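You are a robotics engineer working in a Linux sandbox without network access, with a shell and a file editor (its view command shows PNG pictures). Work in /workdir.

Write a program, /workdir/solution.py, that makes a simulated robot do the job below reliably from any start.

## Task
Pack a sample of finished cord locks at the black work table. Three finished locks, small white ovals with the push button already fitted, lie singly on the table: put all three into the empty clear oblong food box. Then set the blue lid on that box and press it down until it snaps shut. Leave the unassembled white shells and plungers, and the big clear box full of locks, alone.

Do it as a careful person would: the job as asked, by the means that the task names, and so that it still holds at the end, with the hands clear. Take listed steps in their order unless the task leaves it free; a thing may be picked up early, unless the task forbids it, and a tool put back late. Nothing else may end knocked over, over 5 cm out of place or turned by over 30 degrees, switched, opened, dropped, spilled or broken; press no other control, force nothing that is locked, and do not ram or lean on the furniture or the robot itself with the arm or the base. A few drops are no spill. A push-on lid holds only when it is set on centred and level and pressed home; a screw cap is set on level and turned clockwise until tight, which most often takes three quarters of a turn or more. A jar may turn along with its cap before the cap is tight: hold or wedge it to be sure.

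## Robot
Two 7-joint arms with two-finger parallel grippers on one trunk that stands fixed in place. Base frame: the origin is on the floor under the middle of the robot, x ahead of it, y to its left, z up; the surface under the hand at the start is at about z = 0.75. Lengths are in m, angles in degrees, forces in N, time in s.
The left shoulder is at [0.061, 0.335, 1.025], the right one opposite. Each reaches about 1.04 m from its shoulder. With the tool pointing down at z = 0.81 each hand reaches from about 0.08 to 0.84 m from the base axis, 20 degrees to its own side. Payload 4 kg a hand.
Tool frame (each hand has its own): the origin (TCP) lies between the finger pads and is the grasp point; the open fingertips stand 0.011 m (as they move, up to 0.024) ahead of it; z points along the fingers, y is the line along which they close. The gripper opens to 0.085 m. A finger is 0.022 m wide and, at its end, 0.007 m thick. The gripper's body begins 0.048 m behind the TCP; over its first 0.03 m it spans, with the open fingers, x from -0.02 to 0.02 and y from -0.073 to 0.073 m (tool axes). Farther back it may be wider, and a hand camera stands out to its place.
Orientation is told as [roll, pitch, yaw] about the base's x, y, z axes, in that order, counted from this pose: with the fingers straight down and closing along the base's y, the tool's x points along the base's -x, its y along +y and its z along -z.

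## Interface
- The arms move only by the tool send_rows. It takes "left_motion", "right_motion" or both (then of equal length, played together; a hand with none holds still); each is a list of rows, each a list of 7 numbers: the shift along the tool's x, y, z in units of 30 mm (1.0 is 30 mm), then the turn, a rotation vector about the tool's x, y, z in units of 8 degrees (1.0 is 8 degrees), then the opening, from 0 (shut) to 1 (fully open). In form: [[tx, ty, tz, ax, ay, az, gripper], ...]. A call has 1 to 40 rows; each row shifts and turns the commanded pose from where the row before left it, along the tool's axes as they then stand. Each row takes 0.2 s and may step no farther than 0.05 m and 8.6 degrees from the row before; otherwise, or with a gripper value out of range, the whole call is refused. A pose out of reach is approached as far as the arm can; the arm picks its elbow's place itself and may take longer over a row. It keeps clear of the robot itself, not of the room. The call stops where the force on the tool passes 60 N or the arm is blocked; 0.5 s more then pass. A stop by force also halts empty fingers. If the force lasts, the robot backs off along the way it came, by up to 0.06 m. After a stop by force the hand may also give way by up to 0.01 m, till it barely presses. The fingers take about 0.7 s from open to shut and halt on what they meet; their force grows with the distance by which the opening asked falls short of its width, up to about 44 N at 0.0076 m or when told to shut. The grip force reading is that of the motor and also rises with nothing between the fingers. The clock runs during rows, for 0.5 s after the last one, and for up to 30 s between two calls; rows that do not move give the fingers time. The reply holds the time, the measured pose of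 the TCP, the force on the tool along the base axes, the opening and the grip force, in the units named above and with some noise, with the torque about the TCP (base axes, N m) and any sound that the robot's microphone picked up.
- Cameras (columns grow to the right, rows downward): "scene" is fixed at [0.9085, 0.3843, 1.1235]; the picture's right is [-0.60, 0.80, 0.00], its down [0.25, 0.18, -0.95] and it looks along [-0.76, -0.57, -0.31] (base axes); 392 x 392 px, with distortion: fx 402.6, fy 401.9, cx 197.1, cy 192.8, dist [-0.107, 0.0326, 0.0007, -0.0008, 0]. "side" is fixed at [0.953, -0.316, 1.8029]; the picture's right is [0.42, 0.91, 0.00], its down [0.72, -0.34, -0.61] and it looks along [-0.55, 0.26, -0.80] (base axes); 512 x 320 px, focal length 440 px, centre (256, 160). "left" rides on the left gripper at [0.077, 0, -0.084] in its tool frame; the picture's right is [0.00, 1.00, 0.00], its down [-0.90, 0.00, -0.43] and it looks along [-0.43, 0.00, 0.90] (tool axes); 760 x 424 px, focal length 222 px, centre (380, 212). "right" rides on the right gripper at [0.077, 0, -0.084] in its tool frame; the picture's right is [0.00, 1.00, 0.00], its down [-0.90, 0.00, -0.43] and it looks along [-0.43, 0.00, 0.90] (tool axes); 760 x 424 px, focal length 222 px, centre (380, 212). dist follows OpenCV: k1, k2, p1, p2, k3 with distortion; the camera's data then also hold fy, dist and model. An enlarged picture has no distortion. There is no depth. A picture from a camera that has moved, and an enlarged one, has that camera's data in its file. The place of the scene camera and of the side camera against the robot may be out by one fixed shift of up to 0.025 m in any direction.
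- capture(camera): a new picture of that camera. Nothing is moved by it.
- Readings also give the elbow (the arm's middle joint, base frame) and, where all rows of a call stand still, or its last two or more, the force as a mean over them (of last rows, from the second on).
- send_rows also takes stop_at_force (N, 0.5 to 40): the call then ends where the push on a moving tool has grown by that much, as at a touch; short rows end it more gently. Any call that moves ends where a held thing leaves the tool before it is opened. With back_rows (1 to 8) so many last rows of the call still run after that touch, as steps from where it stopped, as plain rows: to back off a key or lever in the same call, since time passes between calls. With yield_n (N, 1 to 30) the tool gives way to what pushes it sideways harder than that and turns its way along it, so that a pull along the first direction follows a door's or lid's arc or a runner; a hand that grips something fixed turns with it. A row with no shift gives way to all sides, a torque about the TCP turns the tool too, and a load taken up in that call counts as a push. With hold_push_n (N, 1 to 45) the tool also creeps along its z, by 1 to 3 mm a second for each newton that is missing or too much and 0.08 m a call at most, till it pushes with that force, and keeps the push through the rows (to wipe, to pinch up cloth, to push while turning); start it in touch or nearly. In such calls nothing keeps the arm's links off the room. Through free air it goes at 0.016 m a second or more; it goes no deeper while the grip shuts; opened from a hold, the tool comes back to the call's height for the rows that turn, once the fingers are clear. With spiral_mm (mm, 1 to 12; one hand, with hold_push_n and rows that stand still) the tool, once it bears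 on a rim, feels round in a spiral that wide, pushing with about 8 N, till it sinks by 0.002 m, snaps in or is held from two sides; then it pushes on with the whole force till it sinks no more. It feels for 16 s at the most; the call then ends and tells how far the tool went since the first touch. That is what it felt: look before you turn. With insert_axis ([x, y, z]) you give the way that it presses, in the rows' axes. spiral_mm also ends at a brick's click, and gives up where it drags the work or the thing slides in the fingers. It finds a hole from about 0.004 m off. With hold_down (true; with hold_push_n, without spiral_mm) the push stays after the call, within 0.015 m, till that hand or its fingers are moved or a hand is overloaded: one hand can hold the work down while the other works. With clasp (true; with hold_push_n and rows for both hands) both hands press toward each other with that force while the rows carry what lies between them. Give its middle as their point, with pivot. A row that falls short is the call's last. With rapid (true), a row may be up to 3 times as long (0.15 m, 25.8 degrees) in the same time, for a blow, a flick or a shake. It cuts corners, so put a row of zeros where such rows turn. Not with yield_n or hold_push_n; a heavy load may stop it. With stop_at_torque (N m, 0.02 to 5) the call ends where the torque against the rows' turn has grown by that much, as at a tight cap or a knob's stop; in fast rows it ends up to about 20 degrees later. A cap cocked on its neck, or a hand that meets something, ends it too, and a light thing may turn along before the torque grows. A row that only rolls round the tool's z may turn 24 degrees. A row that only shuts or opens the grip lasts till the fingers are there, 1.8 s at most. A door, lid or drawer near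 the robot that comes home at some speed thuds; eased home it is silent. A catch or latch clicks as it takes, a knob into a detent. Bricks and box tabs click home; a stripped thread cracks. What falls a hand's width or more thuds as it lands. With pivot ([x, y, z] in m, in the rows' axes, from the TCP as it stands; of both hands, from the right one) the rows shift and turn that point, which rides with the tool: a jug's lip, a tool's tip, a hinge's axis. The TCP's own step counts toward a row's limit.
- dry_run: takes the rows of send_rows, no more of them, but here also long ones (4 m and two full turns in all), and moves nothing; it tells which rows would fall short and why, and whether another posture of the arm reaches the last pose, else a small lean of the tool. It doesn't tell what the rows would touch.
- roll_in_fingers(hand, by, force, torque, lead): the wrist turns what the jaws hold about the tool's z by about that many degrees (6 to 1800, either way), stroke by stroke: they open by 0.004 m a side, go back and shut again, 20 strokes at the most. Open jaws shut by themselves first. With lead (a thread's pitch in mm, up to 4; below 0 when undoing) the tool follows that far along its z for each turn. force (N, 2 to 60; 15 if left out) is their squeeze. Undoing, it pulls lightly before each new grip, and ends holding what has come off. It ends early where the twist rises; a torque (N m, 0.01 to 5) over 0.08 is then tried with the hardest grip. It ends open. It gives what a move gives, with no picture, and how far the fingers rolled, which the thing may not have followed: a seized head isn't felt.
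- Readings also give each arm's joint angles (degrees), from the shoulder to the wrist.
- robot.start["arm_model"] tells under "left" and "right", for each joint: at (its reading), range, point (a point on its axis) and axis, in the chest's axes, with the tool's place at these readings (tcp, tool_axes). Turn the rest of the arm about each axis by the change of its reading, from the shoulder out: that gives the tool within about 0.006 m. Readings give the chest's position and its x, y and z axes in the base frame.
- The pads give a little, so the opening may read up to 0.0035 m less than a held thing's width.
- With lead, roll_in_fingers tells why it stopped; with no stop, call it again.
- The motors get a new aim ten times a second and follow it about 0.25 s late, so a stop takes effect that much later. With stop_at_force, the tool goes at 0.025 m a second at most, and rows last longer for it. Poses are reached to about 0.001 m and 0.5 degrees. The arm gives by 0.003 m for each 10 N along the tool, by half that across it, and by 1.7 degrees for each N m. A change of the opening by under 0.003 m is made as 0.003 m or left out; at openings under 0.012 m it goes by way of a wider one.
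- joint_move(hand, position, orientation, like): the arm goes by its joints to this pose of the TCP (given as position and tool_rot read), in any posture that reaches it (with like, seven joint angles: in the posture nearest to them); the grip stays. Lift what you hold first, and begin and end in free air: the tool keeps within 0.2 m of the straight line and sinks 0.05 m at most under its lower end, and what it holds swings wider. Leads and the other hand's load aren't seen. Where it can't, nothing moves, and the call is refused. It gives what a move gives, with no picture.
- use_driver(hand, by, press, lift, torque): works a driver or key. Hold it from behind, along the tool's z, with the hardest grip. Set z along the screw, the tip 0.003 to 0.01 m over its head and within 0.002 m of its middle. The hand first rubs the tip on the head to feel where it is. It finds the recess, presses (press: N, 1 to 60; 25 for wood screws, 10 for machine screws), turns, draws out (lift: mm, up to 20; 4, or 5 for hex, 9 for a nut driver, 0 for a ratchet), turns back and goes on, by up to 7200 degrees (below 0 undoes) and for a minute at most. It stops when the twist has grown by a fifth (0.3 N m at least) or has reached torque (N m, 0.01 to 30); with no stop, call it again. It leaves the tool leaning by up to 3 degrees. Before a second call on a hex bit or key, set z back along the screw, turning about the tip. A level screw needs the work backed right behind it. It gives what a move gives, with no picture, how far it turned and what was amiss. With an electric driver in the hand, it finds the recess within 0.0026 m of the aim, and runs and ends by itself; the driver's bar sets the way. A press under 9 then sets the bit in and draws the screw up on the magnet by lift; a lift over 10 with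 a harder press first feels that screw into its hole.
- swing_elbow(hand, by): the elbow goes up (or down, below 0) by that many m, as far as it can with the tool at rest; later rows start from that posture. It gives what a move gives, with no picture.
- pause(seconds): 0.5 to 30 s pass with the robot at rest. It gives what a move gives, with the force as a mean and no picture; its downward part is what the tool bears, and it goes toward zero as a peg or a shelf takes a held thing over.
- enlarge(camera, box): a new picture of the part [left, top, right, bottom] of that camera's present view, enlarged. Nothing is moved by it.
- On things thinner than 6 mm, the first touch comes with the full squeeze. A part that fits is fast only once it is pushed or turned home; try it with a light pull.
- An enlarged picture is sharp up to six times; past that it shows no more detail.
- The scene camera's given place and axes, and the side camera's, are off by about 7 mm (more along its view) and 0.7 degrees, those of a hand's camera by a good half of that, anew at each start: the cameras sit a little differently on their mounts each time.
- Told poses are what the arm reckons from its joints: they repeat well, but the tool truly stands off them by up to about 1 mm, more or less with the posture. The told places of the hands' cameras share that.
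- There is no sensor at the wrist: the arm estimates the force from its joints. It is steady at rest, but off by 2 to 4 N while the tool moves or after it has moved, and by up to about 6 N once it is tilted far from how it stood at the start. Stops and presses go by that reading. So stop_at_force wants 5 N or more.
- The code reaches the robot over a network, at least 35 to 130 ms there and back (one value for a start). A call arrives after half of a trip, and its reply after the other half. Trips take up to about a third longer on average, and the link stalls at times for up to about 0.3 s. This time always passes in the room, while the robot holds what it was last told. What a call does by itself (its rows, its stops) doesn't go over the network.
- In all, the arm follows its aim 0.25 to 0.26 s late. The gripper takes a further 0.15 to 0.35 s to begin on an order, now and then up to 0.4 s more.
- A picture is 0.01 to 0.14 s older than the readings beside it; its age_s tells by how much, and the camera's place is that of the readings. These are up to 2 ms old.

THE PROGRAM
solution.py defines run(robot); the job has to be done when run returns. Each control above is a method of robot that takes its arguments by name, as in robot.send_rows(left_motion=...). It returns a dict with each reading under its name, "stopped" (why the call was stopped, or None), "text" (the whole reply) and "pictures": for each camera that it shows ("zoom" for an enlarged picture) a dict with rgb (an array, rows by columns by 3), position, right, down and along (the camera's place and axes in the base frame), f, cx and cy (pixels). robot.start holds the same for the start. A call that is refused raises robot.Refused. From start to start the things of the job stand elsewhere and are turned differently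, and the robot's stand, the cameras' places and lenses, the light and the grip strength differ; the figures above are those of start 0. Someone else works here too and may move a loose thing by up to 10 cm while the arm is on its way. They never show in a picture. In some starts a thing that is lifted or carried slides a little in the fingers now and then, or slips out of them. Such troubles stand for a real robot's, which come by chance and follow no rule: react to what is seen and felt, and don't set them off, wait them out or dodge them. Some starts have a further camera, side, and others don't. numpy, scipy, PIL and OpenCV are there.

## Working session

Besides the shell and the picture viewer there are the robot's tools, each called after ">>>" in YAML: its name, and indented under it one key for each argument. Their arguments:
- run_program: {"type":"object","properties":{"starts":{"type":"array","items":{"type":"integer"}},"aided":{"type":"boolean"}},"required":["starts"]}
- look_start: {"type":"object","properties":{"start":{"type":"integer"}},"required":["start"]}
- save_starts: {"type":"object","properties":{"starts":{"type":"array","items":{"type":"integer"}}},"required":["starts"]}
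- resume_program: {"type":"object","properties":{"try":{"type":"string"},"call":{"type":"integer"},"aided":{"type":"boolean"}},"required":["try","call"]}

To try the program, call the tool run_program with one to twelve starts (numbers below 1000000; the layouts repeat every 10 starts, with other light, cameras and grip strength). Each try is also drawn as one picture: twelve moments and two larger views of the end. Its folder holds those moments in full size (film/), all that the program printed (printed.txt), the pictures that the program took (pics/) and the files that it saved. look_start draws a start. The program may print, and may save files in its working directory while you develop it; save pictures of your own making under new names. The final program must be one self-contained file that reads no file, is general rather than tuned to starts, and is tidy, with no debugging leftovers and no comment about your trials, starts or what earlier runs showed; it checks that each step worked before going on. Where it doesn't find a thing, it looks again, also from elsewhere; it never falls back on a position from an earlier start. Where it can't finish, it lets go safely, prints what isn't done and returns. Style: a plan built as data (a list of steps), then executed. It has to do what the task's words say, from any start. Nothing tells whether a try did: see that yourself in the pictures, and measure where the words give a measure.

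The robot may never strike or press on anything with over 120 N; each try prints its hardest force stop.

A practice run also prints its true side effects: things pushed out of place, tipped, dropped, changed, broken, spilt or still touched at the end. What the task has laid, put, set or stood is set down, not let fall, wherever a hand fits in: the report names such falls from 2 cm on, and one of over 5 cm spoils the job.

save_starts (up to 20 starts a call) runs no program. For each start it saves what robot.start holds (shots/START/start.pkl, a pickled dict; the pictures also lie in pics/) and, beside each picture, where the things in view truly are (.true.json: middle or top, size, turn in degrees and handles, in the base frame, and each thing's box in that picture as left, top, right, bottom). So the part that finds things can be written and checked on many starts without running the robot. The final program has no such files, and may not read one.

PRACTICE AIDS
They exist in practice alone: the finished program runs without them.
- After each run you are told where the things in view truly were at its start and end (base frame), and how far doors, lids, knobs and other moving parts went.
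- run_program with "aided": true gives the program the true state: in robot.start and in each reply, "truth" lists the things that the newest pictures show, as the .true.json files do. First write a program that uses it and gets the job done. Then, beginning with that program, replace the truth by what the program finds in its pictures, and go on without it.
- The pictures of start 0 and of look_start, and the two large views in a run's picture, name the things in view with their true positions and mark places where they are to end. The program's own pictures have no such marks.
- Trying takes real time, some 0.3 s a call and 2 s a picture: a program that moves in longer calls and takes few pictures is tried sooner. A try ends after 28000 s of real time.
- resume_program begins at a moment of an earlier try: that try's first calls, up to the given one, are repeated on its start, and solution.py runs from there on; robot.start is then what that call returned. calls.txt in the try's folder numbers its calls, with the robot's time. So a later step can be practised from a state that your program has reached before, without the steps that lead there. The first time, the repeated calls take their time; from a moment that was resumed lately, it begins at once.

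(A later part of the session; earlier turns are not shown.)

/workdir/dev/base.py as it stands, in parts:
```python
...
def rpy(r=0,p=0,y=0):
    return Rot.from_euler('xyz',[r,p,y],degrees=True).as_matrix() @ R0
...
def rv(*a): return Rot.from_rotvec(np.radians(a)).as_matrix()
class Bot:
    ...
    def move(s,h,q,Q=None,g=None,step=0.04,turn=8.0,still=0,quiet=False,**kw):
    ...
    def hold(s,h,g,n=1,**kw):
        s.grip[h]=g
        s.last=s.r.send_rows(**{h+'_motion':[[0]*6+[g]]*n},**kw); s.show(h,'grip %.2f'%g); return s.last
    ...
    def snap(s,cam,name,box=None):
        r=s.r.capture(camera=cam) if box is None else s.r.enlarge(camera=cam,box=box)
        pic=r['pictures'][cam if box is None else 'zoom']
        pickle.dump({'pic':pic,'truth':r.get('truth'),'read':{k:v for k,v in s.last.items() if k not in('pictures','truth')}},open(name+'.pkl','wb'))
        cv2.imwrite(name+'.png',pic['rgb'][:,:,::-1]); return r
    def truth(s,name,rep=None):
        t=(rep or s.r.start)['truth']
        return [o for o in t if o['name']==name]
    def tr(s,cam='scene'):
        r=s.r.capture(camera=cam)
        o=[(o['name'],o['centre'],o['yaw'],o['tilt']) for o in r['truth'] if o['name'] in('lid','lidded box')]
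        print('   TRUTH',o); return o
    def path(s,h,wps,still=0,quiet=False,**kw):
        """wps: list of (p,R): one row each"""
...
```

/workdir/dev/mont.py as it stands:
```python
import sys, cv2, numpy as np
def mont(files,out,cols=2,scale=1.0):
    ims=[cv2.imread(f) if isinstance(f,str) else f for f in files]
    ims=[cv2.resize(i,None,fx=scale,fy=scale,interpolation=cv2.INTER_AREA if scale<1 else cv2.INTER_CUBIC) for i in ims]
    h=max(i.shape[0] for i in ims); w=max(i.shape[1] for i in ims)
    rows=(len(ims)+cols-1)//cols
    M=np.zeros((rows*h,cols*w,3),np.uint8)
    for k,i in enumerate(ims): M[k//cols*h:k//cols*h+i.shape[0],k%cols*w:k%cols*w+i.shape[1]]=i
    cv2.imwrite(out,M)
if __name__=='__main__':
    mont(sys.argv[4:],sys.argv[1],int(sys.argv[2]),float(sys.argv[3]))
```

View /workdir/dbg/m.png

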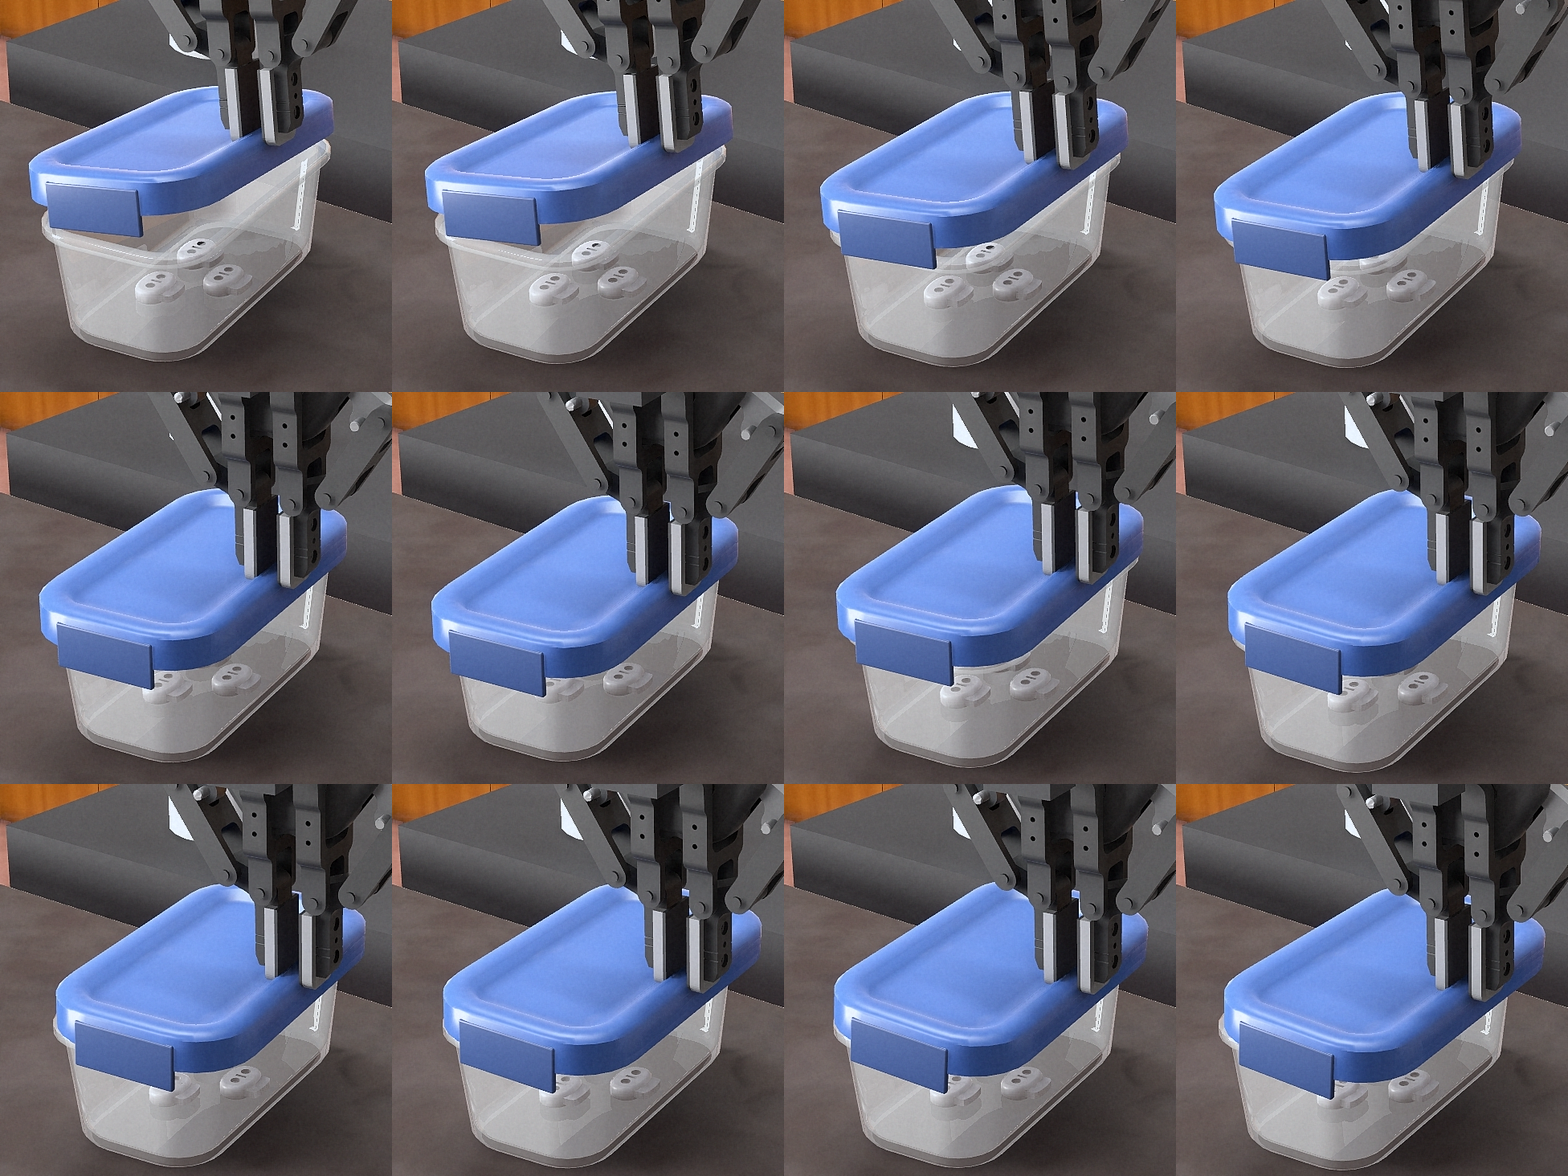

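```bash
cd /workdir; cat > dev/e6.py <<'EOF'
LID_IN_TOOL=np.array([0,-0.0428,0.038])
def lid_pose(c,R): return np.array(c)-R@LID_IN_TOOL,R
def run(robot):
    b=Bot(robot); h='left'; b.grip[h]=0
    B=rpy(0,0,10)
    c=np.array([0.42,0.10,0.85])
    b.move(h,*lid_pose(c,B),step=0.02)
    for be in (-5,5):
        R=B@rv(0,-be,0)
        print('beta',be)
        for gap in (14,11,9,7,5,3,1):
            z=0.75+0.085*np.sin(np.radians(5))+gap/1000
            b.move(h,*lid_pose([c[0],c[1],z],R),step=0.01 if gap==14 else 0.002,turn=3,still=2)
            r=robot.capture(camera='left'); print('  gap',gap,b.truth('lid',r))
        b.snap('scene','t%d'%be,[150,220,300,370])
        b.move(h,*lid_pose([c[0],c[1],0.79],B),step=0.01)
EOF
cat dev/base.py dev/e6.py > solution.py
```

```text
(no output)
```

>>> resume_program:
  try: "runs/004_start0"
  call: 65
  aided: true

```text
start 0: the program ran to its end; ended at 113 s after 33 calls; force stops 0; side effects: lidded box/cap is still touched; picture: runs/007_start0/film.png
truly, at the start (base frame, m): finished cord lock middle [0.58, 0.03, 0.754], turned 90.0 degrees; lidded box middle [0.381, -0.09, 0.78], turned -170.0 degrees; finished cord lock middle [0.44, -0.23, 0.754], turned 90.0 degrees; finished cord lock middle [0.36, -0.21, 0.754], turned 90.0 degrees; cord lock button middle [0.447, -0.23, 0.754], slid to -0.0 (shut 0.0, open 0.004); bench scale tare button middle [0.584, -0.185, 0.769], slid to -0.0 (shut 0.0, open 0.002); cord lock button middle [0.367, -0.21, 0.754], slid to -0.0 (shut 0.0, open 0.004); parts scoop middle [0.648, -0.262, 0.771], turned -180.0 degrees; lid middle [0.46, 0.121, 0.763], turned 90.0 degrees; spring stock bag middle [0.622, -0.445, 0.761]; bench scale middle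 [0.67, -0.13, 0.759], turned -90.0 degrees; cord lock button middle [0.587, 0.03, 0.754], slid to -0.0 (shut 0.0, open 0.004); shell stock bag middle [0.619, -0.551, 0.766]; clear cup middle [0.755, -0.465, 0.785], turned 90.0 degrees; purple cord bag middle [0.826, -0.317, 0.785]; long lilac cord middle [0.826, -0.314, 0.782]
truly, at the end (base frame, m): finished cord lock middle [0.363, -0.105, 0.758], turned -170.0 degrees; lidded box middle [0.381, -0.09, 0.78], turned -170.0 degrees; finished cord lock middle [0.403, -0.098, 0.758], turned -169.0 degrees; finished cord lock middle [0.377, -0.076, 0.758], turned -171.0 degrees; lid middle [0.419, 0.099, 0.799], turned 10.0 degrees; cord lock button middle [0.376, -0.069, 0.758], slid to -0.0 (shut 0.0, open 0.004); cord lock button middle [0.402, -0.091, 0.758], slid to -0.0 (shut 0.0, open 0.004); cord lock button middle [0.362, -0.098, 0.758], slid to -0.0 (shut 0.0, open 0.004); spring stock bag middle [0.622, -0.445, 0.761]; bench scale tare button middle [0.584, -0.185, 0.769], slid to -0.0 (shut 0.0, open 0.002); shell stock bag middle [0.619, -0.551, 0.766]; bench scale middle [0.67, -0.13, 0.759], turned -90.0 degrees; parts scoop middle [0.648, -0.262, 0.771], turned -180.0 degrees; work lamp middle [0.83, 0.011, 0.978], turned 0.0 degrees; scorched reject shell middle [0.565, -0.72, 0.754], turned 125.0 degrees; clear cup middle [0.755, -0.465, 0.785], turned 90.0 degrees
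truly, parts that move: cord lock button slides from 0 (shut) to 4 (open) mm: -0 at the start, -0 to -0 on the way, -0 at the end; bench scale tare button slides from 0 (shut) to 2 (open) mm: -0 at the start, -0 to -0 on the way, -0 at the end
] | 99.0 l [0.4163, 0.1418, 0.7961] [-0.1, 5.2, 9.9] F [-0.8, -0.5, 0.9] M [0.31, 0.02, 0.06] w 0.0119 43.9 []
  gap 1 [{'name': 'lid', 'centre': [0.42, 0.099, 0.767], 'size': [0.17, 0.098, 0.017], 'yaw': 10.0, 'tilt': 5, 'foot_top_z': [0.75, 0.783]}]
move [0.4126 0.1421 0.828 ] | 100.7 l [0.4126, 0.1414, 0.8271] [-0.2, 0.0, 9.8] F [-1.6, 0.3, -0.3] M [0.24, -0.07, 0.02] w 0.0119 44.0 []
beta 5
move [0.4093 0.1416 0.8093] | 102.1 l [0.4098, 0.1411, 0.8092] [0.0, -5.0, 9.8] F [-0.3, -0.3, -0.4] M [0.22, 0.01, -0.1] w 0.0119 43.9 []
  gap 14 [{'name': 'lid', 'centre': [0.419, 0.099, 0.78], 'size': [0.17, 0.098, 0.017], 'yaw': 10.0, 'tilt': 5, 'foot_top_z': [0.764, 0.795]}]
move [0.4093 0.1416 0.8063] | 103.6 l [0.4098, 0.1412, 0.8062] [0.0, -4.9, 9.8] F [-1.5, 0.0, 1.3] M [0.14, -0.14, 0.01] w 0.0119 43.6 []
  gap 11 [{'name': 'lid', 'centre': [0.419, 0.1, 0.776], 'size': [0.17, 0.098, 0.017], 'yaw': 10.0, 'tilt': 5, 'foot_top_z': [0.761, 0.792]}]
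move [0.4093 0.1416 0.8043] | 105.2 l [0.4101, 0.1409, 0.8045] [-0.1, -4.7, 9.8] F [-0.3, 1.6, 3.3] M [-0.15, 0.14, 0.0] w 0.0119 43.2 []
  gap 9 [{'name': 'lid', 'centre': [0.419, 0.099, 0.775], 'size': [0.17, 0.098, 0.017], 'yaw': 10.0, 'tilt': 5, 'foot_top_z': [0.76, 0.79]}]
move [0.4093 0.1416 0.8023] | 106.7 l [0.41, 0.1407, 0.8036] [-0.1, -4.4, 9.8] F [-0.5, 1.4, 5.6] M [-0.11, 0.31, -0.04] w 0.0119 43.7 []
  gap 7 [{'name': 'lid', 'centre': [0.418, 0.099, 0.774], 'size': [0.17, 0.098, 0.017], 'yaw': 10.0, 'tilt': 4, 'foot_top_z': [0.76, 0.789]}]
move [0.4093 0.1416 0.8003] | 108.3 l [0.41, 0.1406, 0.8022] [-0.2, -4.3, 9.7] F [-0.7, 1.3, 6.8] M [-0.07, 0.31, -0.1] w 0.0119 43.6 []
  gap 5 [{'name': 'lid', 'centre': [0.418, 0.099, 0.773], 'size': [0.17, 0.098, 0.017], 'yaw': 10.0, 'tilt': 3, 'foot_top_z': [0.759, 0.788]}]
move [0.4093 0.1416 0.7983] | 109.8 l [0.4103, 0.1405, 0.8002] [-0.2, -4.2, 9.8] F [-0.3, 1.0, 7.0] M [-0.07, 0.49, -0.07] w 0.0119 43.4 []
  gap 3 [{'name': 'lid', 'centre': [0.418, 0.099, 0.772], 'size': [0.17, 0.098, 0.017], 'yaw': 10.0, 'tilt': 3, 'foot_top_z': [0.759, 0.785]}]
move [0.4093 0.1416 0.7963] | 111.4 l [0.4105, 0.1404, 0.7986] [-0.2, -4.2, 9.8] F [0.6, 0.1, 7.4] M [0.0, 0.57, -0.06] w 0.0119 43.9 []
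  gap 1 [{'name': 'lid', 'centre': [0.419, 0.099, 0.77], 'size': [0.17, 0.098, 0.017], 'yaw': 10.0, 'tilt': 2, 'foot_top_z': [0.759, 0.78]}]
move [0.4126 0.1421 0.828 ] | 113.0 l [0.4127, 0.1412, 0.8282] [-0.2, 0.2, 9.7] F [-1.1, 0.6, -0.4] M [0.11, -0.07, -0.11] w 0.0119 43.6 []
```

```bash
cd /workdir; R=$(ls -d runs/* | tail -1); cat $R/printed.txt | cut -c1-220; python3 dev/mont.py dbg/m.png 2 2 $R/t*.png
```

```text
move [0.4126 0.1421 0.888 ] | 87.1 l [0.4133, 0.1413, 0.8877] [-0.1, 0.1, 10.0] F [-0.8, -1.9, 0.3] M [0.53, -0.2, -0.05] w 0.0119 44.1 []
beta -5
move [0.4158 0.1427 0.8093] | 89.7 l [0.4163, 0.1415, 0.8089] [0.0, 5.2, 9.9] F [-0.6, -1.0, 1.7] M [0.34, 0.09, 0.12] w 0.0119 43.8 []
  gap 14 [{'name': 'lid', 'centre': [0.42, 0.099, 0.78], 'size': [0.17, 0.098, 0.017], 'yaw': 10.0, 'tilt': 5, 'foot_top_z': [0.763, 0.796]}]
move [0.4158 0.1427 0.8063] | 91.2 l [0.4161, 0.1418, 0.8059] [0.0, 5.2, 9.9] F [-1.0, -0.8, 0.8] M [0.34, 0.01, 0.06] w 0.0119 44.1 []
  gap 11 [{'name': 'lid', 'centre': [0.42, 0.099, 0.777], 'size': [0.17, 0.098, 0.017], 'yaw': 10.0, 'tilt': 5, 'foot_top_z': [0.76, 0.793]}]
move [0.4158 0.1427 0.8043] | 92.8 l [0.4165, 0.1417, 0.8042] [0.0, 5.2, 9.9] F [-0.3, 0.0, 0.3] M [0.28, 0.11, 0.07] w 0.0119 43.5 []
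  gap 9 [{'name': 'lid', 'centre': [0.42, 0.099, 0.774], 'size': [0.17, 0.098, 0.017], 'yaw': 10.0, 'tilt': 5, 'foot_top_z': [0.758, 0.791]}]
move [0.4158 0.1427 0.8023] | 94.3 l [0.4165, 0.1418, 0.8016] [0.0, 5.2, 9.9] F [-0.8, 0.3, 0.3] M [0.18, 0.08, 0.03] w 0.0119 44.1 []
  gap 7 [{'name': 'lid', 'centre': [0.42, 0.099, 0.772], 'size': [0.17, 0.098, 0.017], 'yaw': 10.0, 'tilt': 5, 'foot_top_z': [0.756, 0.789]}]
move [0.4158 0.1427 0.8003] | 95.9 l [0.4164, 0.1417, 0.7996] [0.0, 5.2, 9.9] F [-0.8, -1.3, 1.3] M [0.43, -0.03, 0.01] w 0.0119 43.6 []
  gap 5 [{'name': 'lid', 'centre': [0.42, 0.099, 0.77], 'size': [0.17, 0.098, 0.017], 'yaw': 10.0, 'tilt': 5, 'foot_top_z': [0.754, 0.786]}]
move [0.4158 0.1427 0.7983] | 97.5 l [0.4169, 0.1418, 0.7974] [-0.1, 5.2, 9.9] F [0.0, -0.5, 0.0] M [0.34, 0.11, 0.01] w 0.0119 43.6 []
  gap 3 [{'name': 'lid', 'centre': [0.42, 0.099, 0.768], 'size': [0.17, 0.098, 0.017], 'yaw': 10.0, 'tilt': 5, 'foot_top_z': [0.752, 0.784]}]
move [0.4158 0.1427 0.7963] | 99.0 l [0.4163, 0.1418, 0.7961] [-0.1, 5.2, 9.9] F [-0.8, -0.5, 0.9] M [0.31, 0.02, 0.06] w 0.0119 43.9 []
  gap 1 [{'name': 'lid', 'centre': [0.42, 0.099, 0.767], 'size': [0.17, 0.098, 0.017], 'yaw': 10.0, 'tilt': 5, 'foot_top_z': [0.75, 0.783]}]
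move [0.4126 0.1421 0.828 ] | 100.7 l [0.4126, 0.1414, 0.8271] [-0.2, 0.0, 9.8] F [-1.6, 0.3, -0.3] M [0.24, -0.07, 0.02] w 0.0119 44.0 []
beta 5
move [0.4093 0.1416 0.8093] | 102.1 l [0.4098, 0.1411, 0.8092] [0.0, -5.0, 9.8] F [-0.3, -0.3, -0.4] M [0.22, 0.01, -0.1] w 0.0119 43.9 []
  gap 14 [{'name': 'lid', 'centre': [0.419, 0.099, 0.78], 'size': [0.17, 0.098, 0.017], 'yaw': 10.0, 'tilt': 5, 'foot_top_z': [0.764, 0.795]}]
move [0.4093 0.1416 0.8063] | 103.6 l [0.4098, 0.1412, 0.8062] [0.0, -4.9, 9.8] F [-1.5, 0.0, 1.3] M [0.14, -0.14, 0.01] w 0.0119 43.6 []
  gap 11 [{'name': 'lid', 'centre': [0.419, 0.1, 0.776], 'size': [0.17, 0.098, 0.017], 'yaw': 10.0, 'tilt': 5, 'foot_top_z': [0.761, 0.792]}]
move [0.4093 0.1416 0.8043] | 105.2 l [0.4101, 0.1409, 0.8045] [-0.1, -4.7, 9.8] F [-0.3, 1.6, 3.3] M [-0.15, 0.14, 0.0] w 0.0119 43.2 []
  gap 9 [{'name': 'lid', 'centre': [0.419, 0.099, 0.775], 'size': [0.17, 0.098, 0.017], 'yaw': 10.0, 'tilt': 5, 'foot_top_z': [0.76, 0.79]}]
move [0.4093 0.1416 0.8023] | 106.7 l [0.41, 0.1407, 0.8036] [-0.1, -4.4, 9.8] F [-0.5, 1.4, 5.6] M [-0.11, 0.31, -0.04] w 0.0119 43.7 []
  gap 7 [{'name': 'lid', 'centre': [0.418, 0.099, 0.774], 'size': [0.17, 0.098, 0.017], 'yaw': 10.0, 'tilt': 4, 'foot_top_z': [0.76, 0.789]}]
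move [0.4093 0.1416 0.8003] | 108.3 l [0.41, 0.1406, 0.8022] [-0.2, -4.3, 9.7] F [-0.7, 1.3, 6.8] M [-0.07, 0.31, -0.1] w 0.0119 43.6 []
  gap 5 [{'name': 'lid', 'centre': [0.418, 0.099, 0.773], 'size': [0.17, 0.098, 0.017], 'yaw': 10.0, 'tilt': 3, 'foot_top_z': [0.759, 0.788]}]
move [0.4093 0.1416 0.7983] | 109.8 l [0.4103, 0.1405, 0.8002] [-0.2, -4.2, 9.8] F [-0.3, 1.0, 7.0] M [-0.07, 0.49, -0.07] w 0.0119 43.4 []
  gap 3 [{'name': 'lid', 'centre': [0.418, 0.099, 0.772], 'size': [0.17, 0.098, 0.017], 'yaw': 10.0, 'tilt': 3, 'foot_top_z': [0.759, 0.785]}]
move [0.4093 0.1416 0.7963] | 111.4 l [0.4105, 0.1404, 0.7986] [-0.2, -4.2, 9.8] F [0.6, 0.1, 7.4] M [0.0, 0.57, -0.06] w 0.0119 43.9 []
  gap 1 [{'name': 'lid', 'centre': [0.419, 0.099, 0.77], 'size': [0.17, 0.098, 0.017], 'yaw': 10.0, 'tilt': 2, 'foot_top_z': [0.759, 0.78]}]
move [0.4126 0.1421 0.828 ] | 113.0 l [0.4127, 0.1412, 0.8282] [-0.2, 0.2, 9.7] F [-1.1, 0.6, -0.4] M [0.11, -0.07, -0.11] w 0.0119 43.6 []
```

View /workdir/dbg/m.png

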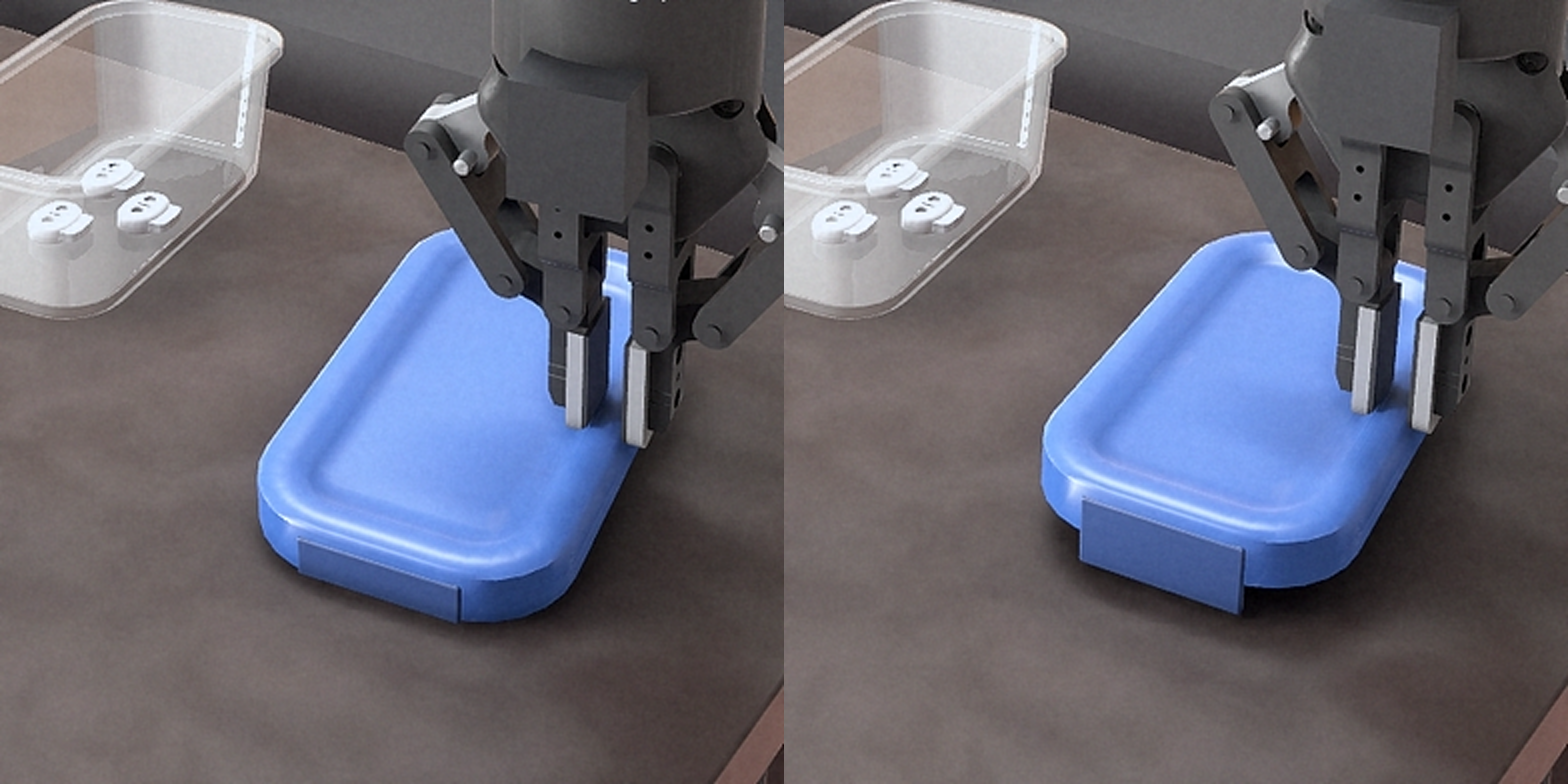

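```bash
cd /workdir; cat > dev/e5.py <<'EOF'
LID_IN_TOOL=np.array([0,-0.0428,0.038])
def hook_pose(box,yaw,ox,oy,d,al,be):
    B=rpy(0,0,yaw); R=B@rv(-al,-be,0)
    corner=box+B@np.array([0.081+ox/1000,-0.045-oy/1000,d/1000])
    return corner-R@(LID_IN_TOOL+[0.0815,-0.0455,0]),R
def regrasp(b,h):
    p,R=b.cmd[h]
    b.move(h,p+[0,0,0.03],quiet=True)
    R=rpy(0,0,10)@rv(0,3.4,0)
    b.move(h,[0.42,0.145,0.87],R,step=0.02,quiet=True)
    b.move(h,[0.42,0.145,0.80],R,step=0.02,quiet=True)
    b.move(h,[0.42,0.145,0.7935],R,step=0.002,quiet=True)
    b.hold(h,0.25,2)
    b.move(h,[0.42,0.145,0.7925],R,step=0.002,quiet=True,still=1)
    b.hold(h,0,2)
    b.move(h,[0.42,0.145,0.875],R,step=0.02,quiet=True)
    b.move(h,[0.42,0.145,0.875],rpy(0,0,10),step=0.02,still=2); b.tr()
def run(robot):
    b=Bot(robot); h='left'; b.grip[h]=0
    way=np.array([(5,5,-8,8,3.5),(5,5,7,8,3.5),(5,-3,7,8,3.5),(5,-4,5.5,4,2.9),(5,-6,5.5,0,2.9),(5,-5.6,6,0,3.5),(-3,-5.6,6,0,3.5),(-5,-5.6,4.5,0,0)],float)
    ns=[5,6,4,8,1,6,8]
    for ex,ey,ea,ez in [(0,0,0,0),(2,2,0,0),(-2,-2,0,0),(0,0,1.5,0),(0,0,-1.5,0),(2,-2,1,1),(-2,2,-1,-1),(1,1,0.5,-1.5),(-1,-1,-0.5,1.5)]:
        t={o[0]:o for o in b.tr()}
        box=np.array(t['lidded box'][1]); box[2]=0.811; yaw=t['lidded box'][2]; yaw=(yaw+90)%180-90
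        box=box+rpy(0,0,yaw)@[ex/1000,ey/1000,ez/1000]; yaw+=ea
        print('=== trial',ex,ey,ea,ez)
        b.move(h,*hook_pose(box,yaw,*way[0]),step=0.01,turn=3,still=2,quiet=True)
        wps=[]
        for a,c,n in zip(way,way[1:],ns):
            wps+=[hook_pose(box,yaw,*(a+(c-a)*(i+1)/n)) for i in range(n)]
        b.path(h,wps[:23],stop_at_force=6); b.tr()
        if not b.last['stopped']: b.path(h,wps[23:],stop_at_force=6); b.tr()
        if not b.last['stopped']: b.move(h,*hook_pose(box,yaw,-4.5,-5.5,14,0,0),step=0.002,stop_at_force=5)
        t={o[0]:o for o in b.tr()}
        ok=t['lid'][1][2]<0.8125
        print('RESULT',ok)
        b.snap('scene','s%d'%b.n,[120,190,220,290]); b.n+=1
        b.move(h,b.cmd[h][0]+[0,0,0.022],step=0.003,quiet=True)
        if not ok: regrasp(b,h)
EOF
cat dev/base.py dev/e5.py > solution.py
```

```text
(no output)
```

>>> resume_program:
  try: "runs/004_start0"
  call: 65
  aided: true

```text
start 0: the program ran to its end; ended at 248 s after 109 calls; force stops 0; side effects: lidded box was pushed out of place; picture: runs/008_start0/film.png
truly, at the start (base frame, m): finished cord lock middle [0.58, 0.03, 0.754], turned 90.0 degrees; lidded box middle [0.381, -0.09, 0.78], turned -170.0 degrees; finished cord lock middle [0.44, -0.23, 0.754], turned 90.0 degrees; finished cord lock middle [0.36, -0.21, 0.754], turned 90.0 degrees; cord lock button middle [0.447, -0.23, 0.754], slid to -0.0 (shut 0.0, open 0.004); bench scale tare button middle [0.584, -0.185, 0.769], slid to -0.0 (shut 0.0, open 0.002); cord lock button middle [0.367, -0.21, 0.754], slid to -0.0 (shut 0.0, open 0.004); parts scoop middle [0.648, -0.262, 0.771], turned -180.0 degrees; lid middle [0.46, 0.121, 0.763], turned 90.0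 degrees; spring stock bag middle [0.622, -0.445, 0.761]; bench scale middle [0.67, -0.13, 0.759], turned -90.0 degrees; cord lock button middle [0.587, 0.03, 0.754], slid to -0.0 (shut 0.0, open 0.004); shell stock bag middle [0.619, -0.551, 0.766]; clear cup middle [0.755, -0.465, 0.785], turned 90.0 degrees; purple cord bag middle [0.826, -0.317, 0.785]; long lilac cord middle [0.826, -0.314, 0.782]
truly, at the end (base frame, m): finished cord lock middle [0.378, -0.053, 0.758], turned -173.0 degrees; lidded box middle [0.397, -0.039, 0.78], turned -174.0 degrees; finished cord lock middle [0.419, -0.048, 0.758], turned -173.0 degrees; finished cord lock middle [0.394, -0.023, 0.758], turned -174.0 degrees; cord lock button middle [0.393, -0.016, 0.758], slid to -0.0 (shut 0.0, open 0.004); cord lock button middle [0.418, -0.041, 0.758], slid to -0.0 (shut 0.0, open 0.004); cord lock button middle [0.377, -0.046, 0.758], slid to -0.0 (shut 0.0, open 0.004); lid middle [0.419, 0.107, 0.763], turned 9.0 degrees; bench scale tare button middle [0.584, -0.185, 0.769], slid to -0.0 (shut 0.0, open 0.002); bench scale middle [0.67, -0.13, 0.759], turned -90.0 degrees; spring stock bag middle [0.622, -0.445, 0.761]; shell stock bag middle [0.619, -0.551, 0.766]; parts scoop middle [0.648, -0.262, 0.771], turned -180.0 degrees; scorched reject shell middle [0.565, -0.72, 0.754], turned 125.0 degrees; work lamp middle [0.83, 0.011, 0.978], turned 0.0 degrees; clear cup middle [0.755, -0.465, 0.785], turned 90.0 degrees
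truly, parts that move: cord lock button slides from 0 (shut) to 4 (open) mm: -0 at the start, -0 to -0 on the way, -0 at the end; bench scale tare button slides from 0 (shut) to 2 (open) mm: -0 at the start, -0 to -0 on the way, -0 at the end
 -0.7, 5.7] M [0.21, -0.21, -0.13] w 0.0119 43.9 []
   TRUTH [('lidded box', [0.397, -0.039, 0.78], -174.0, 0), ('lid', [0.391, -0.039, 0.819], 9.0, 0)]
move [0.3899 0.0033 0.836 ] | 199.9 l [0.3858, 0.0033, 0.8492] [-0.2, 0.1, 8.8] F [-1.5, -0.7, 1.0] M [0.35, -0.1, -0.06] w 0.0119 44.0 ['stopped in row 3 (left hand): F']
   TRUTH [('lidded box', [0.397, -0.039, 0.78], -174.0, 0), ('lid', [0.392, -0.039, 0.819], 9.0, 0)]
RESULT False
grip 0.25 | 209.7 l [0.4167, 0.1448, 0.7967] [0.0, 3.5, 9.6] F [-1.9, -0.9, 0.7] M [0.32, -0.23, 0.06] w 0.0208 0.0 []
grip 0.00 | 212.2 l [0.4168, 0.1449, 0.7956] [0.0, 3.5, 9.6] F [-0.7, -1.4, 1.5] M [0.38, -0.02, 0.01] w 0.0 35.7 []
move [0.42  0.145 0.875] | 215.0 l [0.4163, 0.145, 0.8785] [0.1, 0.4, 9.6] F [-0.9, 0.7, -1.1] M [0.0, -0.11, 0.07] w 0.0 36.0 []
   TRUTH [('lidded box', [0.397, -0.039, 0.78], -174.0, 0), ('lid', [0.419, 0.107, 0.763], 9.0, 3)]
   TRUTH [('lidded box', [0.397, -0.039, 0.78], -174.0, 0), ('lid', [0.419, 0.107, 0.763], 9.0, 3)]
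=== trial 1 1 0.5 -1.5
path | 224.8 l [0.3794, 0.0108, 0.8525] [0.0, -2.8, 6.2] F [-1.3, -0.5, 1.1] M [-0.02, -0.27, 0.04] w 0.0 35.2 []
   TRUTH [('lidded box', [0.397, -0.039, 0.78], -174.0, 0), ('lid', [0.419, 0.107, 0.763], 9.0, 3)]
path | 228.5 l [0.3909, 0.0115, 0.8495] [-0.1, 0.3, 6.1] F [-1.5, -1.0, 1.2] M [0.39, -0.09, 0.14] w 0.0 35.6 []
   TRUTH [('lidded box', [0.397, -0.039, 0.78], -174.0, 0), ('lid', [0.419, 0.107, 0.763], 9.0, 3)]
move [0.3953 0.0109 0.8365] | 230.3 l [0.3905, 0.0113, 0.841] [-0.1, 0.2, 6.1] F [-2.1, -0.1, 0.1] M [0.27, -0.05, 0.22] w 0.0 35.6 []
   TRUTH [('lidded box', [0.397, -0.039, 0.78], -174.0, 0), ('lid', [0.419, 0.107, 0.763], 9.0, 3)]
RESULT True
   TRUTH [('lidded box', [0.397, -0.039, 0.78], -174.0, 0), ('lid', [0.419, 0.107, 0.763], 9.0, 3)]
=== trial -1 -1 -0.5 1.5
path | 239.7 l [0.3817, 0.0093, 0.8496] [0.0, -2.7, 5.0] F [-0.5, -1.2, 0.2] M [0.29, -0.04, 0.04] w 0.0 35.3 []
   TRUTH [('lidded box', [0.397, -0.039, 0.78], -174.0, 0), ('lid', [0.419, 0.107, 0.763], 9.0, 3)]
path | 243.5 l [0.3932, 0.0094, 0.8474] [-0.3, 0.2, 4.9] F [-1.9, -0.3, 1.2] M [0.11, -0.04, 0.09] w 0.0 35.3 []
   TRUTH [('lidded box', [0.397, -0.039, 0.78], -174.0, 0), ('lid', [0.419, 0.107, 0.763], 9.0, 3)]
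move [0.3984 0.0092 0.8335] | 245.2 l [0.393, 0.0098, 0.8378] [-0.3, 0.3, 5.0] F [-1.8, -1.5, 0.5] M [0.32, -0.04, 0.15] w 0.0 35.5 []
   TRUTH [('lidded box', [0.397, -0.039, 0.78], -174.0, 0), ('lid', [0.419, 0.107, 0.763], 9.0, 3)]
RESULT True
```

```bash
cd /workdir; R=$(ls -d runs/* | tail -1); cat $R/printed.txt | cut -c1-200
```

```text
   TRUTH [('lidded box', [0.381, -0.09, 0.78], -170.0, 0), ('lid', [0.38, -0.089, 0.844], 10.0, 0)]
=== trial 0 0 0 0
path | 91.4 l [0.3669, -0.0424, 0.8478] [-0.2, -2.8, 9.9] F [-0.9, -0.7, -0.1] M [0.17, -0.19, 0.02] w 0.0119 43.8 []
   TRUTH [('lidded box', [0.38, -0.084, 0.78], -170.0, 0), ('lid', [0.375, -0.084, 0.818], 10.0, 3)]
path | 95.2 l [0.3779, -0.0415, 0.844] [0.1, 0.3, 9.8] F [-1.4, 0.3, -0.4] M [0.02, -0.12, 0.0] w 0.0119 43.6 []
   TRUTH [('lidded box', [0.384, -0.083, 0.78], -170.0, 0), ('lid', [0.384, -0.083, 0.814], 10.0, 0)]
move [ 0.3775 -0.0411  0.835 ] | 97.0 l [0.3778, -0.0416, 0.8404] [-0.1, -0.1, 9.8] F [-1.1, 0.0, 0.8] M [0.21, 0.01, -0.01] w 0.0119 43.7 ['stopped in row 5 (left hand): F']
   TRUTH [('lidded box', [0.384, -0.083, 0.78], -170.0, 0), ('lid', [0.384, -0.084, 0.811], 10.0, 0)]
RESULT True
   TRUTH [('lidded box', [0.384, -0.083, 0.78], -170.0, 0), ('lid', [0.384, -0.083, 0.833], 10.0, 0)]
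=== trial 2 2 0 0
path | 106.4 l [0.3666, -0.033, 0.8474] [-0.1, -2.7, 9.9] F [-0.9, -0.6, -0.2] M [0.36, -0.07, 0.02] w 0.0119 43.7 []
   TRUTH [('lidded box', [0.382, -0.074, 0.78], -170.0, 0), ('lid', [0.374, -0.075, 0.818], 10.0, 3)]
path | 110.2 l [0.3779, -0.0321, 0.8448] [-0.1, -0.1, 9.8] F [-0.5, -0.6, 0.3] M [0.23, -0.17, -0.15] w 0.0119 44.2 []
   TRUTH [('lidded box', [0.384, -0.074, 0.78], -170.0, 0), ('lid', [0.384, -0.074, 0.815], 10.0, 0)]
move [ 0.3781 -0.0325  0.835 ] | 111.7 l [0.3776, -0.0324, 0.8404] [-0.1, -0.1, 9.8] F [-0.5, 0.1, 1.0] M [0.23, -0.1, -0.04] w 0.0119 43.8 ['stopped in row 4 (left hand): F']
   TRUTH [('lidded box', [0.384, -0.074, 0.78], -170.0, 0), ('lid', [0.384, -0.074, 0.811], 10.0, 0)]
RESULT True
   TRUTH [('lidded box', [0.384, -0.074, 0.78], -170.0, 0), ('lid', [0.385, -0.074, 0.833], 10.0, 0)]
=== trial -2 -2 0 0
path | 121.2 l [0.3703, -0.028, 0.8475] [-0.1, -2.7, 9.8] F [-0.8, -1.0, 0.2] M [0.25, -0.11, 0.17] w 0.0119 44.0 []
   TRUTH [('lidded box', [0.383, -0.069, 0.78], -170.0, 0), ('lid', [0.378, -0.07, 0.818], 10.0, 3)]
path | 124.9 l [0.3826, -0.0262, 0.8441] [-0.2, 0.1, 9.7] F [-0.7, 0.5, -0.1] M [0.2, -0.09, 0.11] w 0.0119 43.3 []
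   TRUTH [('lidded box', [0.388, -0.069, 0.78], -170.0, 0), ('lid', [0.389, -0.069, 0.814], 10.0, 0)]
move [ 0.3828 -0.0267  0.835 ] | 126.7 l [0.3824, -0.0267, 0.8407] [-0.2, 0.0, 9.7] F [-0.8, 0.2, 0.9] M [0.1, -0.02, 0.25] w 0.0119 43.9 ['stopped in row 5 (left hand): F']
   TRUTH [('lidded box', [0.388, -0.069, 0.78], -170.0, 0), ('lid', [0.389, -0.069, 0.811], 10.0, 0)]
RESULT True
   TRUTH [('lidded box', [0.388, -0.069, 0.78], -170.0, 0), ('lid', [0.389, -0.069, 0.833], 10.0, 0)]
=== trial 0 0 1.5 0
path | 136.2 l [0.371, -0.0215, 0.8468] [0.0, -2.5, 11.4] F [-0.8, -1.0, 1.1] M [0.3, -0.11, 0.07] w 0.0119 43.8 []
   TRUTH [('lidded box', [0.387, -0.062, 0.78], -169.0, 0), ('lid', [0.38, -0.063, 0.817], 11.0, 2)]
path | 139.9 l [0.3823, -0.0198, 0.8445] [-0.2, 0.1, 11.3] F [-1.1, -0.4, 0.3] M [0.12, -0.14, -0.09] w 0.0119 43.6 []
   TRUTH [('lidded box', [0.389, -0.062, 0.78], -169.0, 0), ('lid', [0.39, -0.062, 0.815], 11.0, 0)]
move [ 0.3832 -0.0202  0.835 ] | 141.5 l [0.3824, -0.0203, 0.8404] [-0.2, 0.0, 11.4] F [-0.7, 0.1, 2.6] M [0.0, -0.04, 0.06] w 0.0119 43.3 ['stopped in row 4 (left hand): F']
   TRUTH [('lidded box', [0.39, -0.062, 0.78], -169.0, 0), ('lid', [0.39, -0.062, 0.811], 11.0, 0)]
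RESULT True
   TRUTH [('lidded box', [0.39, -0.062, 0.78], -169.0, 0), ('lid', [0.39, -0.062, 0.833], 11.0, 0)]
=== trial 0 0 -1.5 0
path | 151.0 l [0.3736, -0.0139, 0.8472] [-0.1, -2.7, 9.2] F [-0.7, -0.7, 0.1] M [0.27, -0.09, -0.1] w 0.0119 43.5 []
   TRUTH [('lidded box', [0.389, -0.055, 0.78], -171.0, 0), ('lid', [0.381, -0.056, 0.817], 9.0, 3)]
path | 154.7 l [0.3855, -0.0124, 0.8452] [-0.2, 0.2, 9.1] F [-1.8, 0.4, 0.6] M [-0.03, -0.24, 0.13] w 0.0119 43.3 []
   TRUTH [('lidded box', [0.391, -0.055, 0.78], -171.0, 0), ('lid', [0.391, -0.055, 0.815], 9.0, 0)]
move [ 0.3869 -0.013   0.835 ] | 156.5 l [0.3861, -0.013, 0.8404] [-0.3, 0.1, 9.2] F [-0.5, -0.9, 2.3] M [0.23, -0.11, 0.18] w 0.0119 44.2 ['stopped in row 5 (left hand): F']
   TRUTH [('lidded box', [0.392, -0.055, 0.78], -171.0, 0), ('lid', [0.392, -0.055, 0.811], 9.0, 0)]
RESULT True
   TRUTH [('lidded box', [0.391, -0.054, 0.78], -171.0, 0), ('lid', [0.392, -0.055, 0.833], 9.0, 0)]
=== trial 2 -2 1 1
path | 165.9 l [0.3724, -0.0084, 0.8467] [-0.2, -2.5, 9.7] F [-1.5, -1.2, 0.5] M [0.33, -0.1, 0.0] w 0.0119 43.1 []
   TRUTH [('lidded box', [0.39, -0.049, 0.78], -170.0, 0), ('lid', [0.38, -0.05, 0.817], 10.0, 2)]
path | 169.6 l [0.3821, -0.0077, 0.8478] [-0.4, -1.0, 9.8] F [-1.9, -0.7, 1.8] M [0.11, -0.34, -0.04] w 0.0119 43.9 ['stopped in row 15 (left hand): F']
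   TRUTH [('lidded box', [0.391, -0.049, 0.78], -170.0, 0), ('lid', [0.389, -0.05, 0.818], 10.0, 1)]
   TRUTH [('lidded box', [0.391, -0.049, 0.78], -170.0, 0), ('lid', [0.389, -0.05, 0.818], 10.0, 1)]
RESULT False
grip 0.25 | 179.7 l [0.4163, 0.1447, 0.7942] [-0.2, 3.5, 9.5] F [0.1, -1.4, 1.4] M [0.65, 0.16, -0.06] w 0.0208 0.0 []
grip 0.00 | 182.1 l [0.4164, 0.1448, 0.7934] [-0.2, 3.5, 9.5] F [-0.6, -0.9, 0.5] M [0.54, 0.0, -0.07] w 0.0119 43.6 []
move [0.42  0.145 0.875] | 184.9 l [0.4171, 0.1451, 0.8762] [-0.2, 0.1, 9.5] F [-0.9, -1.6, -1.0] M [0.28, -0.05, -0.16] w 0.0119 43.7 []
   TRUTH [('lidded box', [0.391, -0.048, 0.78], -170.0, 0), ('lid', [0.423, 0.103, 0.846], 9.0, 0)]
   TRUTH [('lidded box', [0.391, -0.048, 0.78], -170.0, 0), ('lid', [0.423, 0.103, 0.846], 9.0, 0)]
=== trial -2 2 -1 -1
path | 194.8 l [0.3747, 0.0018, 0.8511] [0.0, -2.4, 8.8] F [-0.7, 0.5, 3.3] M [-0.02, 0.18, 0.03] w 0.0119 44.1 []
   TRUTH [('lidded box', [0.389, -0.039, 0.781], -173.0, 1), ('lid', [0.382, -0.04, 0.821], 9.0, 3)]
path | 198.6 l [0.3857, 0.0031, 0.8491] [-0.3, 0.1, 8.7] F [-3.8, -0.7, 5.7] M [0.21, -0.21, -0.13] w 0.0119 43.9 []
   TRUTH [('lidded box', [0.397, -0.039, 0.78], -174.0, 0), ('lid', [0.391, -0.039, 0.819], 9.0, 0)]
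move [0.3899 0.0033 0.836 ] | 199.9 l [0.3858, 0.0033, 0.8492] [-0.2, 0.1, 8.8] F [-1.5, -0.7, 1.0] M [0.35, -0.1, -0.06] w 0.0119 44.0 ['stopped in row 3 (left hand): F']
   TRUTH [('lidded box', [0.397, -0.039, 0.78], -174.0, 0), ('lid', [0.392, -0.039, 0.819], 9.0, 0)]
RESULT False
grip 0.25 | 209.7 l [0.4167, 0.1448, 0.7967] [0.0, 3.5, 9.6] F [-1.9, -0.9, 0.7] M [0.32, -0.23, 0.06] w 0.0208 0.0 []
grip 0.00 | 212.2 l [0.4168, 0.1449, 0.7956] [0.0, 3.5, 9.6] F [-0.7, -1.4, 1.5] M [0.38, -0.02, 0.01] w 0.0 35.7 []
move [0.42  0.145 0.875] | 215.0 l [0.4163, 0.145, 0.8785] [0.1, 0.4, 9.6] F [-0.9, 0.7, -1.1] M [0.0, -0.11, 0.07] w 0.0 36.0 []
   TRUTH [('lidded box', [0.397, -0.039, 0.78], -174.0, 0), ('lid', [0.419, 0.107, 0.763], 9.0, 3)]
   TRUTH [('lidded box', [0.397, -0.039, 0.78], -174.0, 0), ('lid', [0.419, 0.107, 0.763], 9.0, 3)]
=== trial 1 1 0.5 -1.5
path | 224.8 l [0.3794, 0.0108, 0.8525] [0.0, -2.8, 6.2] F [-1.3, -0.5, 1.1] M [-0.02, -0.27, 0.04] w 0.0 35.2 []
   TRUTH [('lidded box', [0.397, -0.039, 0.78], -174.0, 0), ('lid', [0.419, 0.107, 0.763], 9.0, 3)]
path | 228.5 l [0.3909, 0.0115, 0.8495] [-0.1, 0.3, 6.1] F [-1.5, -1.0, 1.2] M [0.39, -0.09, 0.14] w 0.0 35.6 []
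   TRUTH [('lidded box', [0.397, -0.039, 0.78], -174.0, 0), ('lid', [0.419, 0.107, 0.763], 9.0, 3)]
move [0.3953 0.0109 0.8365] | 230.3 l [0.3905, 0.0113, 0.841] [-0.1, 0.2, 6.1] F [-2.1, -0.1, 0.1] M [0.27, -0.05, 0.22] w 0.0 35.6 []
   TRUTH [('lidded box', [0.397, -0.039, 0.78], -174.0, 0), ('lid', [0.419, 0.107, 0.763], 9.0, 3)]
RESULT True
   TRUTH [('lidded box', [0.397, -0.039, 0.78], -174.0, 0), ('lid', [0.419, 0.107, 0.763], 9.0, 3)]
=== trial -1 -1 -0.5 1.5
path | 239.7 l [0.3817, 0.0093, 0.8496] [0.0, -2.7, 5.0] F [-0.5, -1.2, 0.2] M [0.29, -0.04, 0.04] w 0.0 35.3 []
   TRUTH [('lidded box', [0.397, -0.039, 0.78], -174.0, 0), ('lid', [0.419, 0.107, 0.763], 9.0, 3)]
path | 243.5 l [0.3932, 0.0094, 0.8474] [-0.3, 0.2, 4.9] F [-1.9, -0.3, 1.2] M [0.11, -0.04, 0.09] w 0.0 35.3 []
   TRUTH [('lidded box', [0.397, -0.039, 0.78], -174.0, 0), ('lid', [0.419, 0.107, 0.763], 9.0, 3)]
move [0.3984 0.0092 0.8335] | 245.2 l [0.393, 0.0098, 0.8378] [-0.3, 0.3, 5.0] F [-1.8, -1.5, 0.5] M [0.32, -0.04, 0.15] w 0.0 35.5 []
   TRUTH [('lidded box', [0.397, -0.039, 0.78], -174.0, 0), ('lid', [0.419, 0.107, 0.763], 9.0, 3)]
RESULT True
```

```bash
cd /workdir; head -12 runs/008_start0/calls.txt; sed -n 64,76p runs/008_start0/calls.txt; cat > dev/e7.py <<'EOF'
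def run(robot):
    b=Bot(robot); h='left'; b.grip[h]=0
    b.hold(h,0.3,2)
    p,R=b.cmd[h]
    b.move(h,p+[0,0,0.03],R)
    t={o[0]:o for o in b.tr()}
    b.snap('scene','a',[120,190,220,290]); b.snap('left','al')
    c=np.array(t['lid'][1])
    b.move(h,[c[0],c[1],0.855],R,g=0,still=2)
    r=b.move(h,[c[0],c[1],0.82],R,step=0.002,stop_at_force=5)
    for k in range(12):
        b.move(h,b.cmd[h][0]-[0,0,0.0015],still=2)
        if b.last['left_wrist_force'][2]>45: break
    b.move(h,[c[0],c[1],0.87],R)
    b.tr(); b.snap('scene','b',[120,190,220,290]); b.snap('left','bl')
EOF
cat dev/base.py dev/e7.py > solution.py
```

```text
1 1.6 s send_rows
2 3.8 s send_rows
3 5.2 s send_rows
4 6.7 s send_rows
5 8.6 s send_rows
6 9.6 s send_rows
7 10.8 s send_rows
8 11.0 s capture
9 14.2 s send_rows
10 17.6 s send_rows
11 19.5 s send_rows
12 19.6 s capture
64 81.2 s capture
65 84.5 s send_rows
66 84.6 s capture
67 86.2 s send_rows
68 91.4 s send_rows
69 91.5 s capture
70 95.2 s send_rows
71 95.3 s capture
72 97.0 s send_rows
73 97.1 s capture
74 97.2 s enlarge
75 99.4 s send_rows
76 99.5 s capture
```

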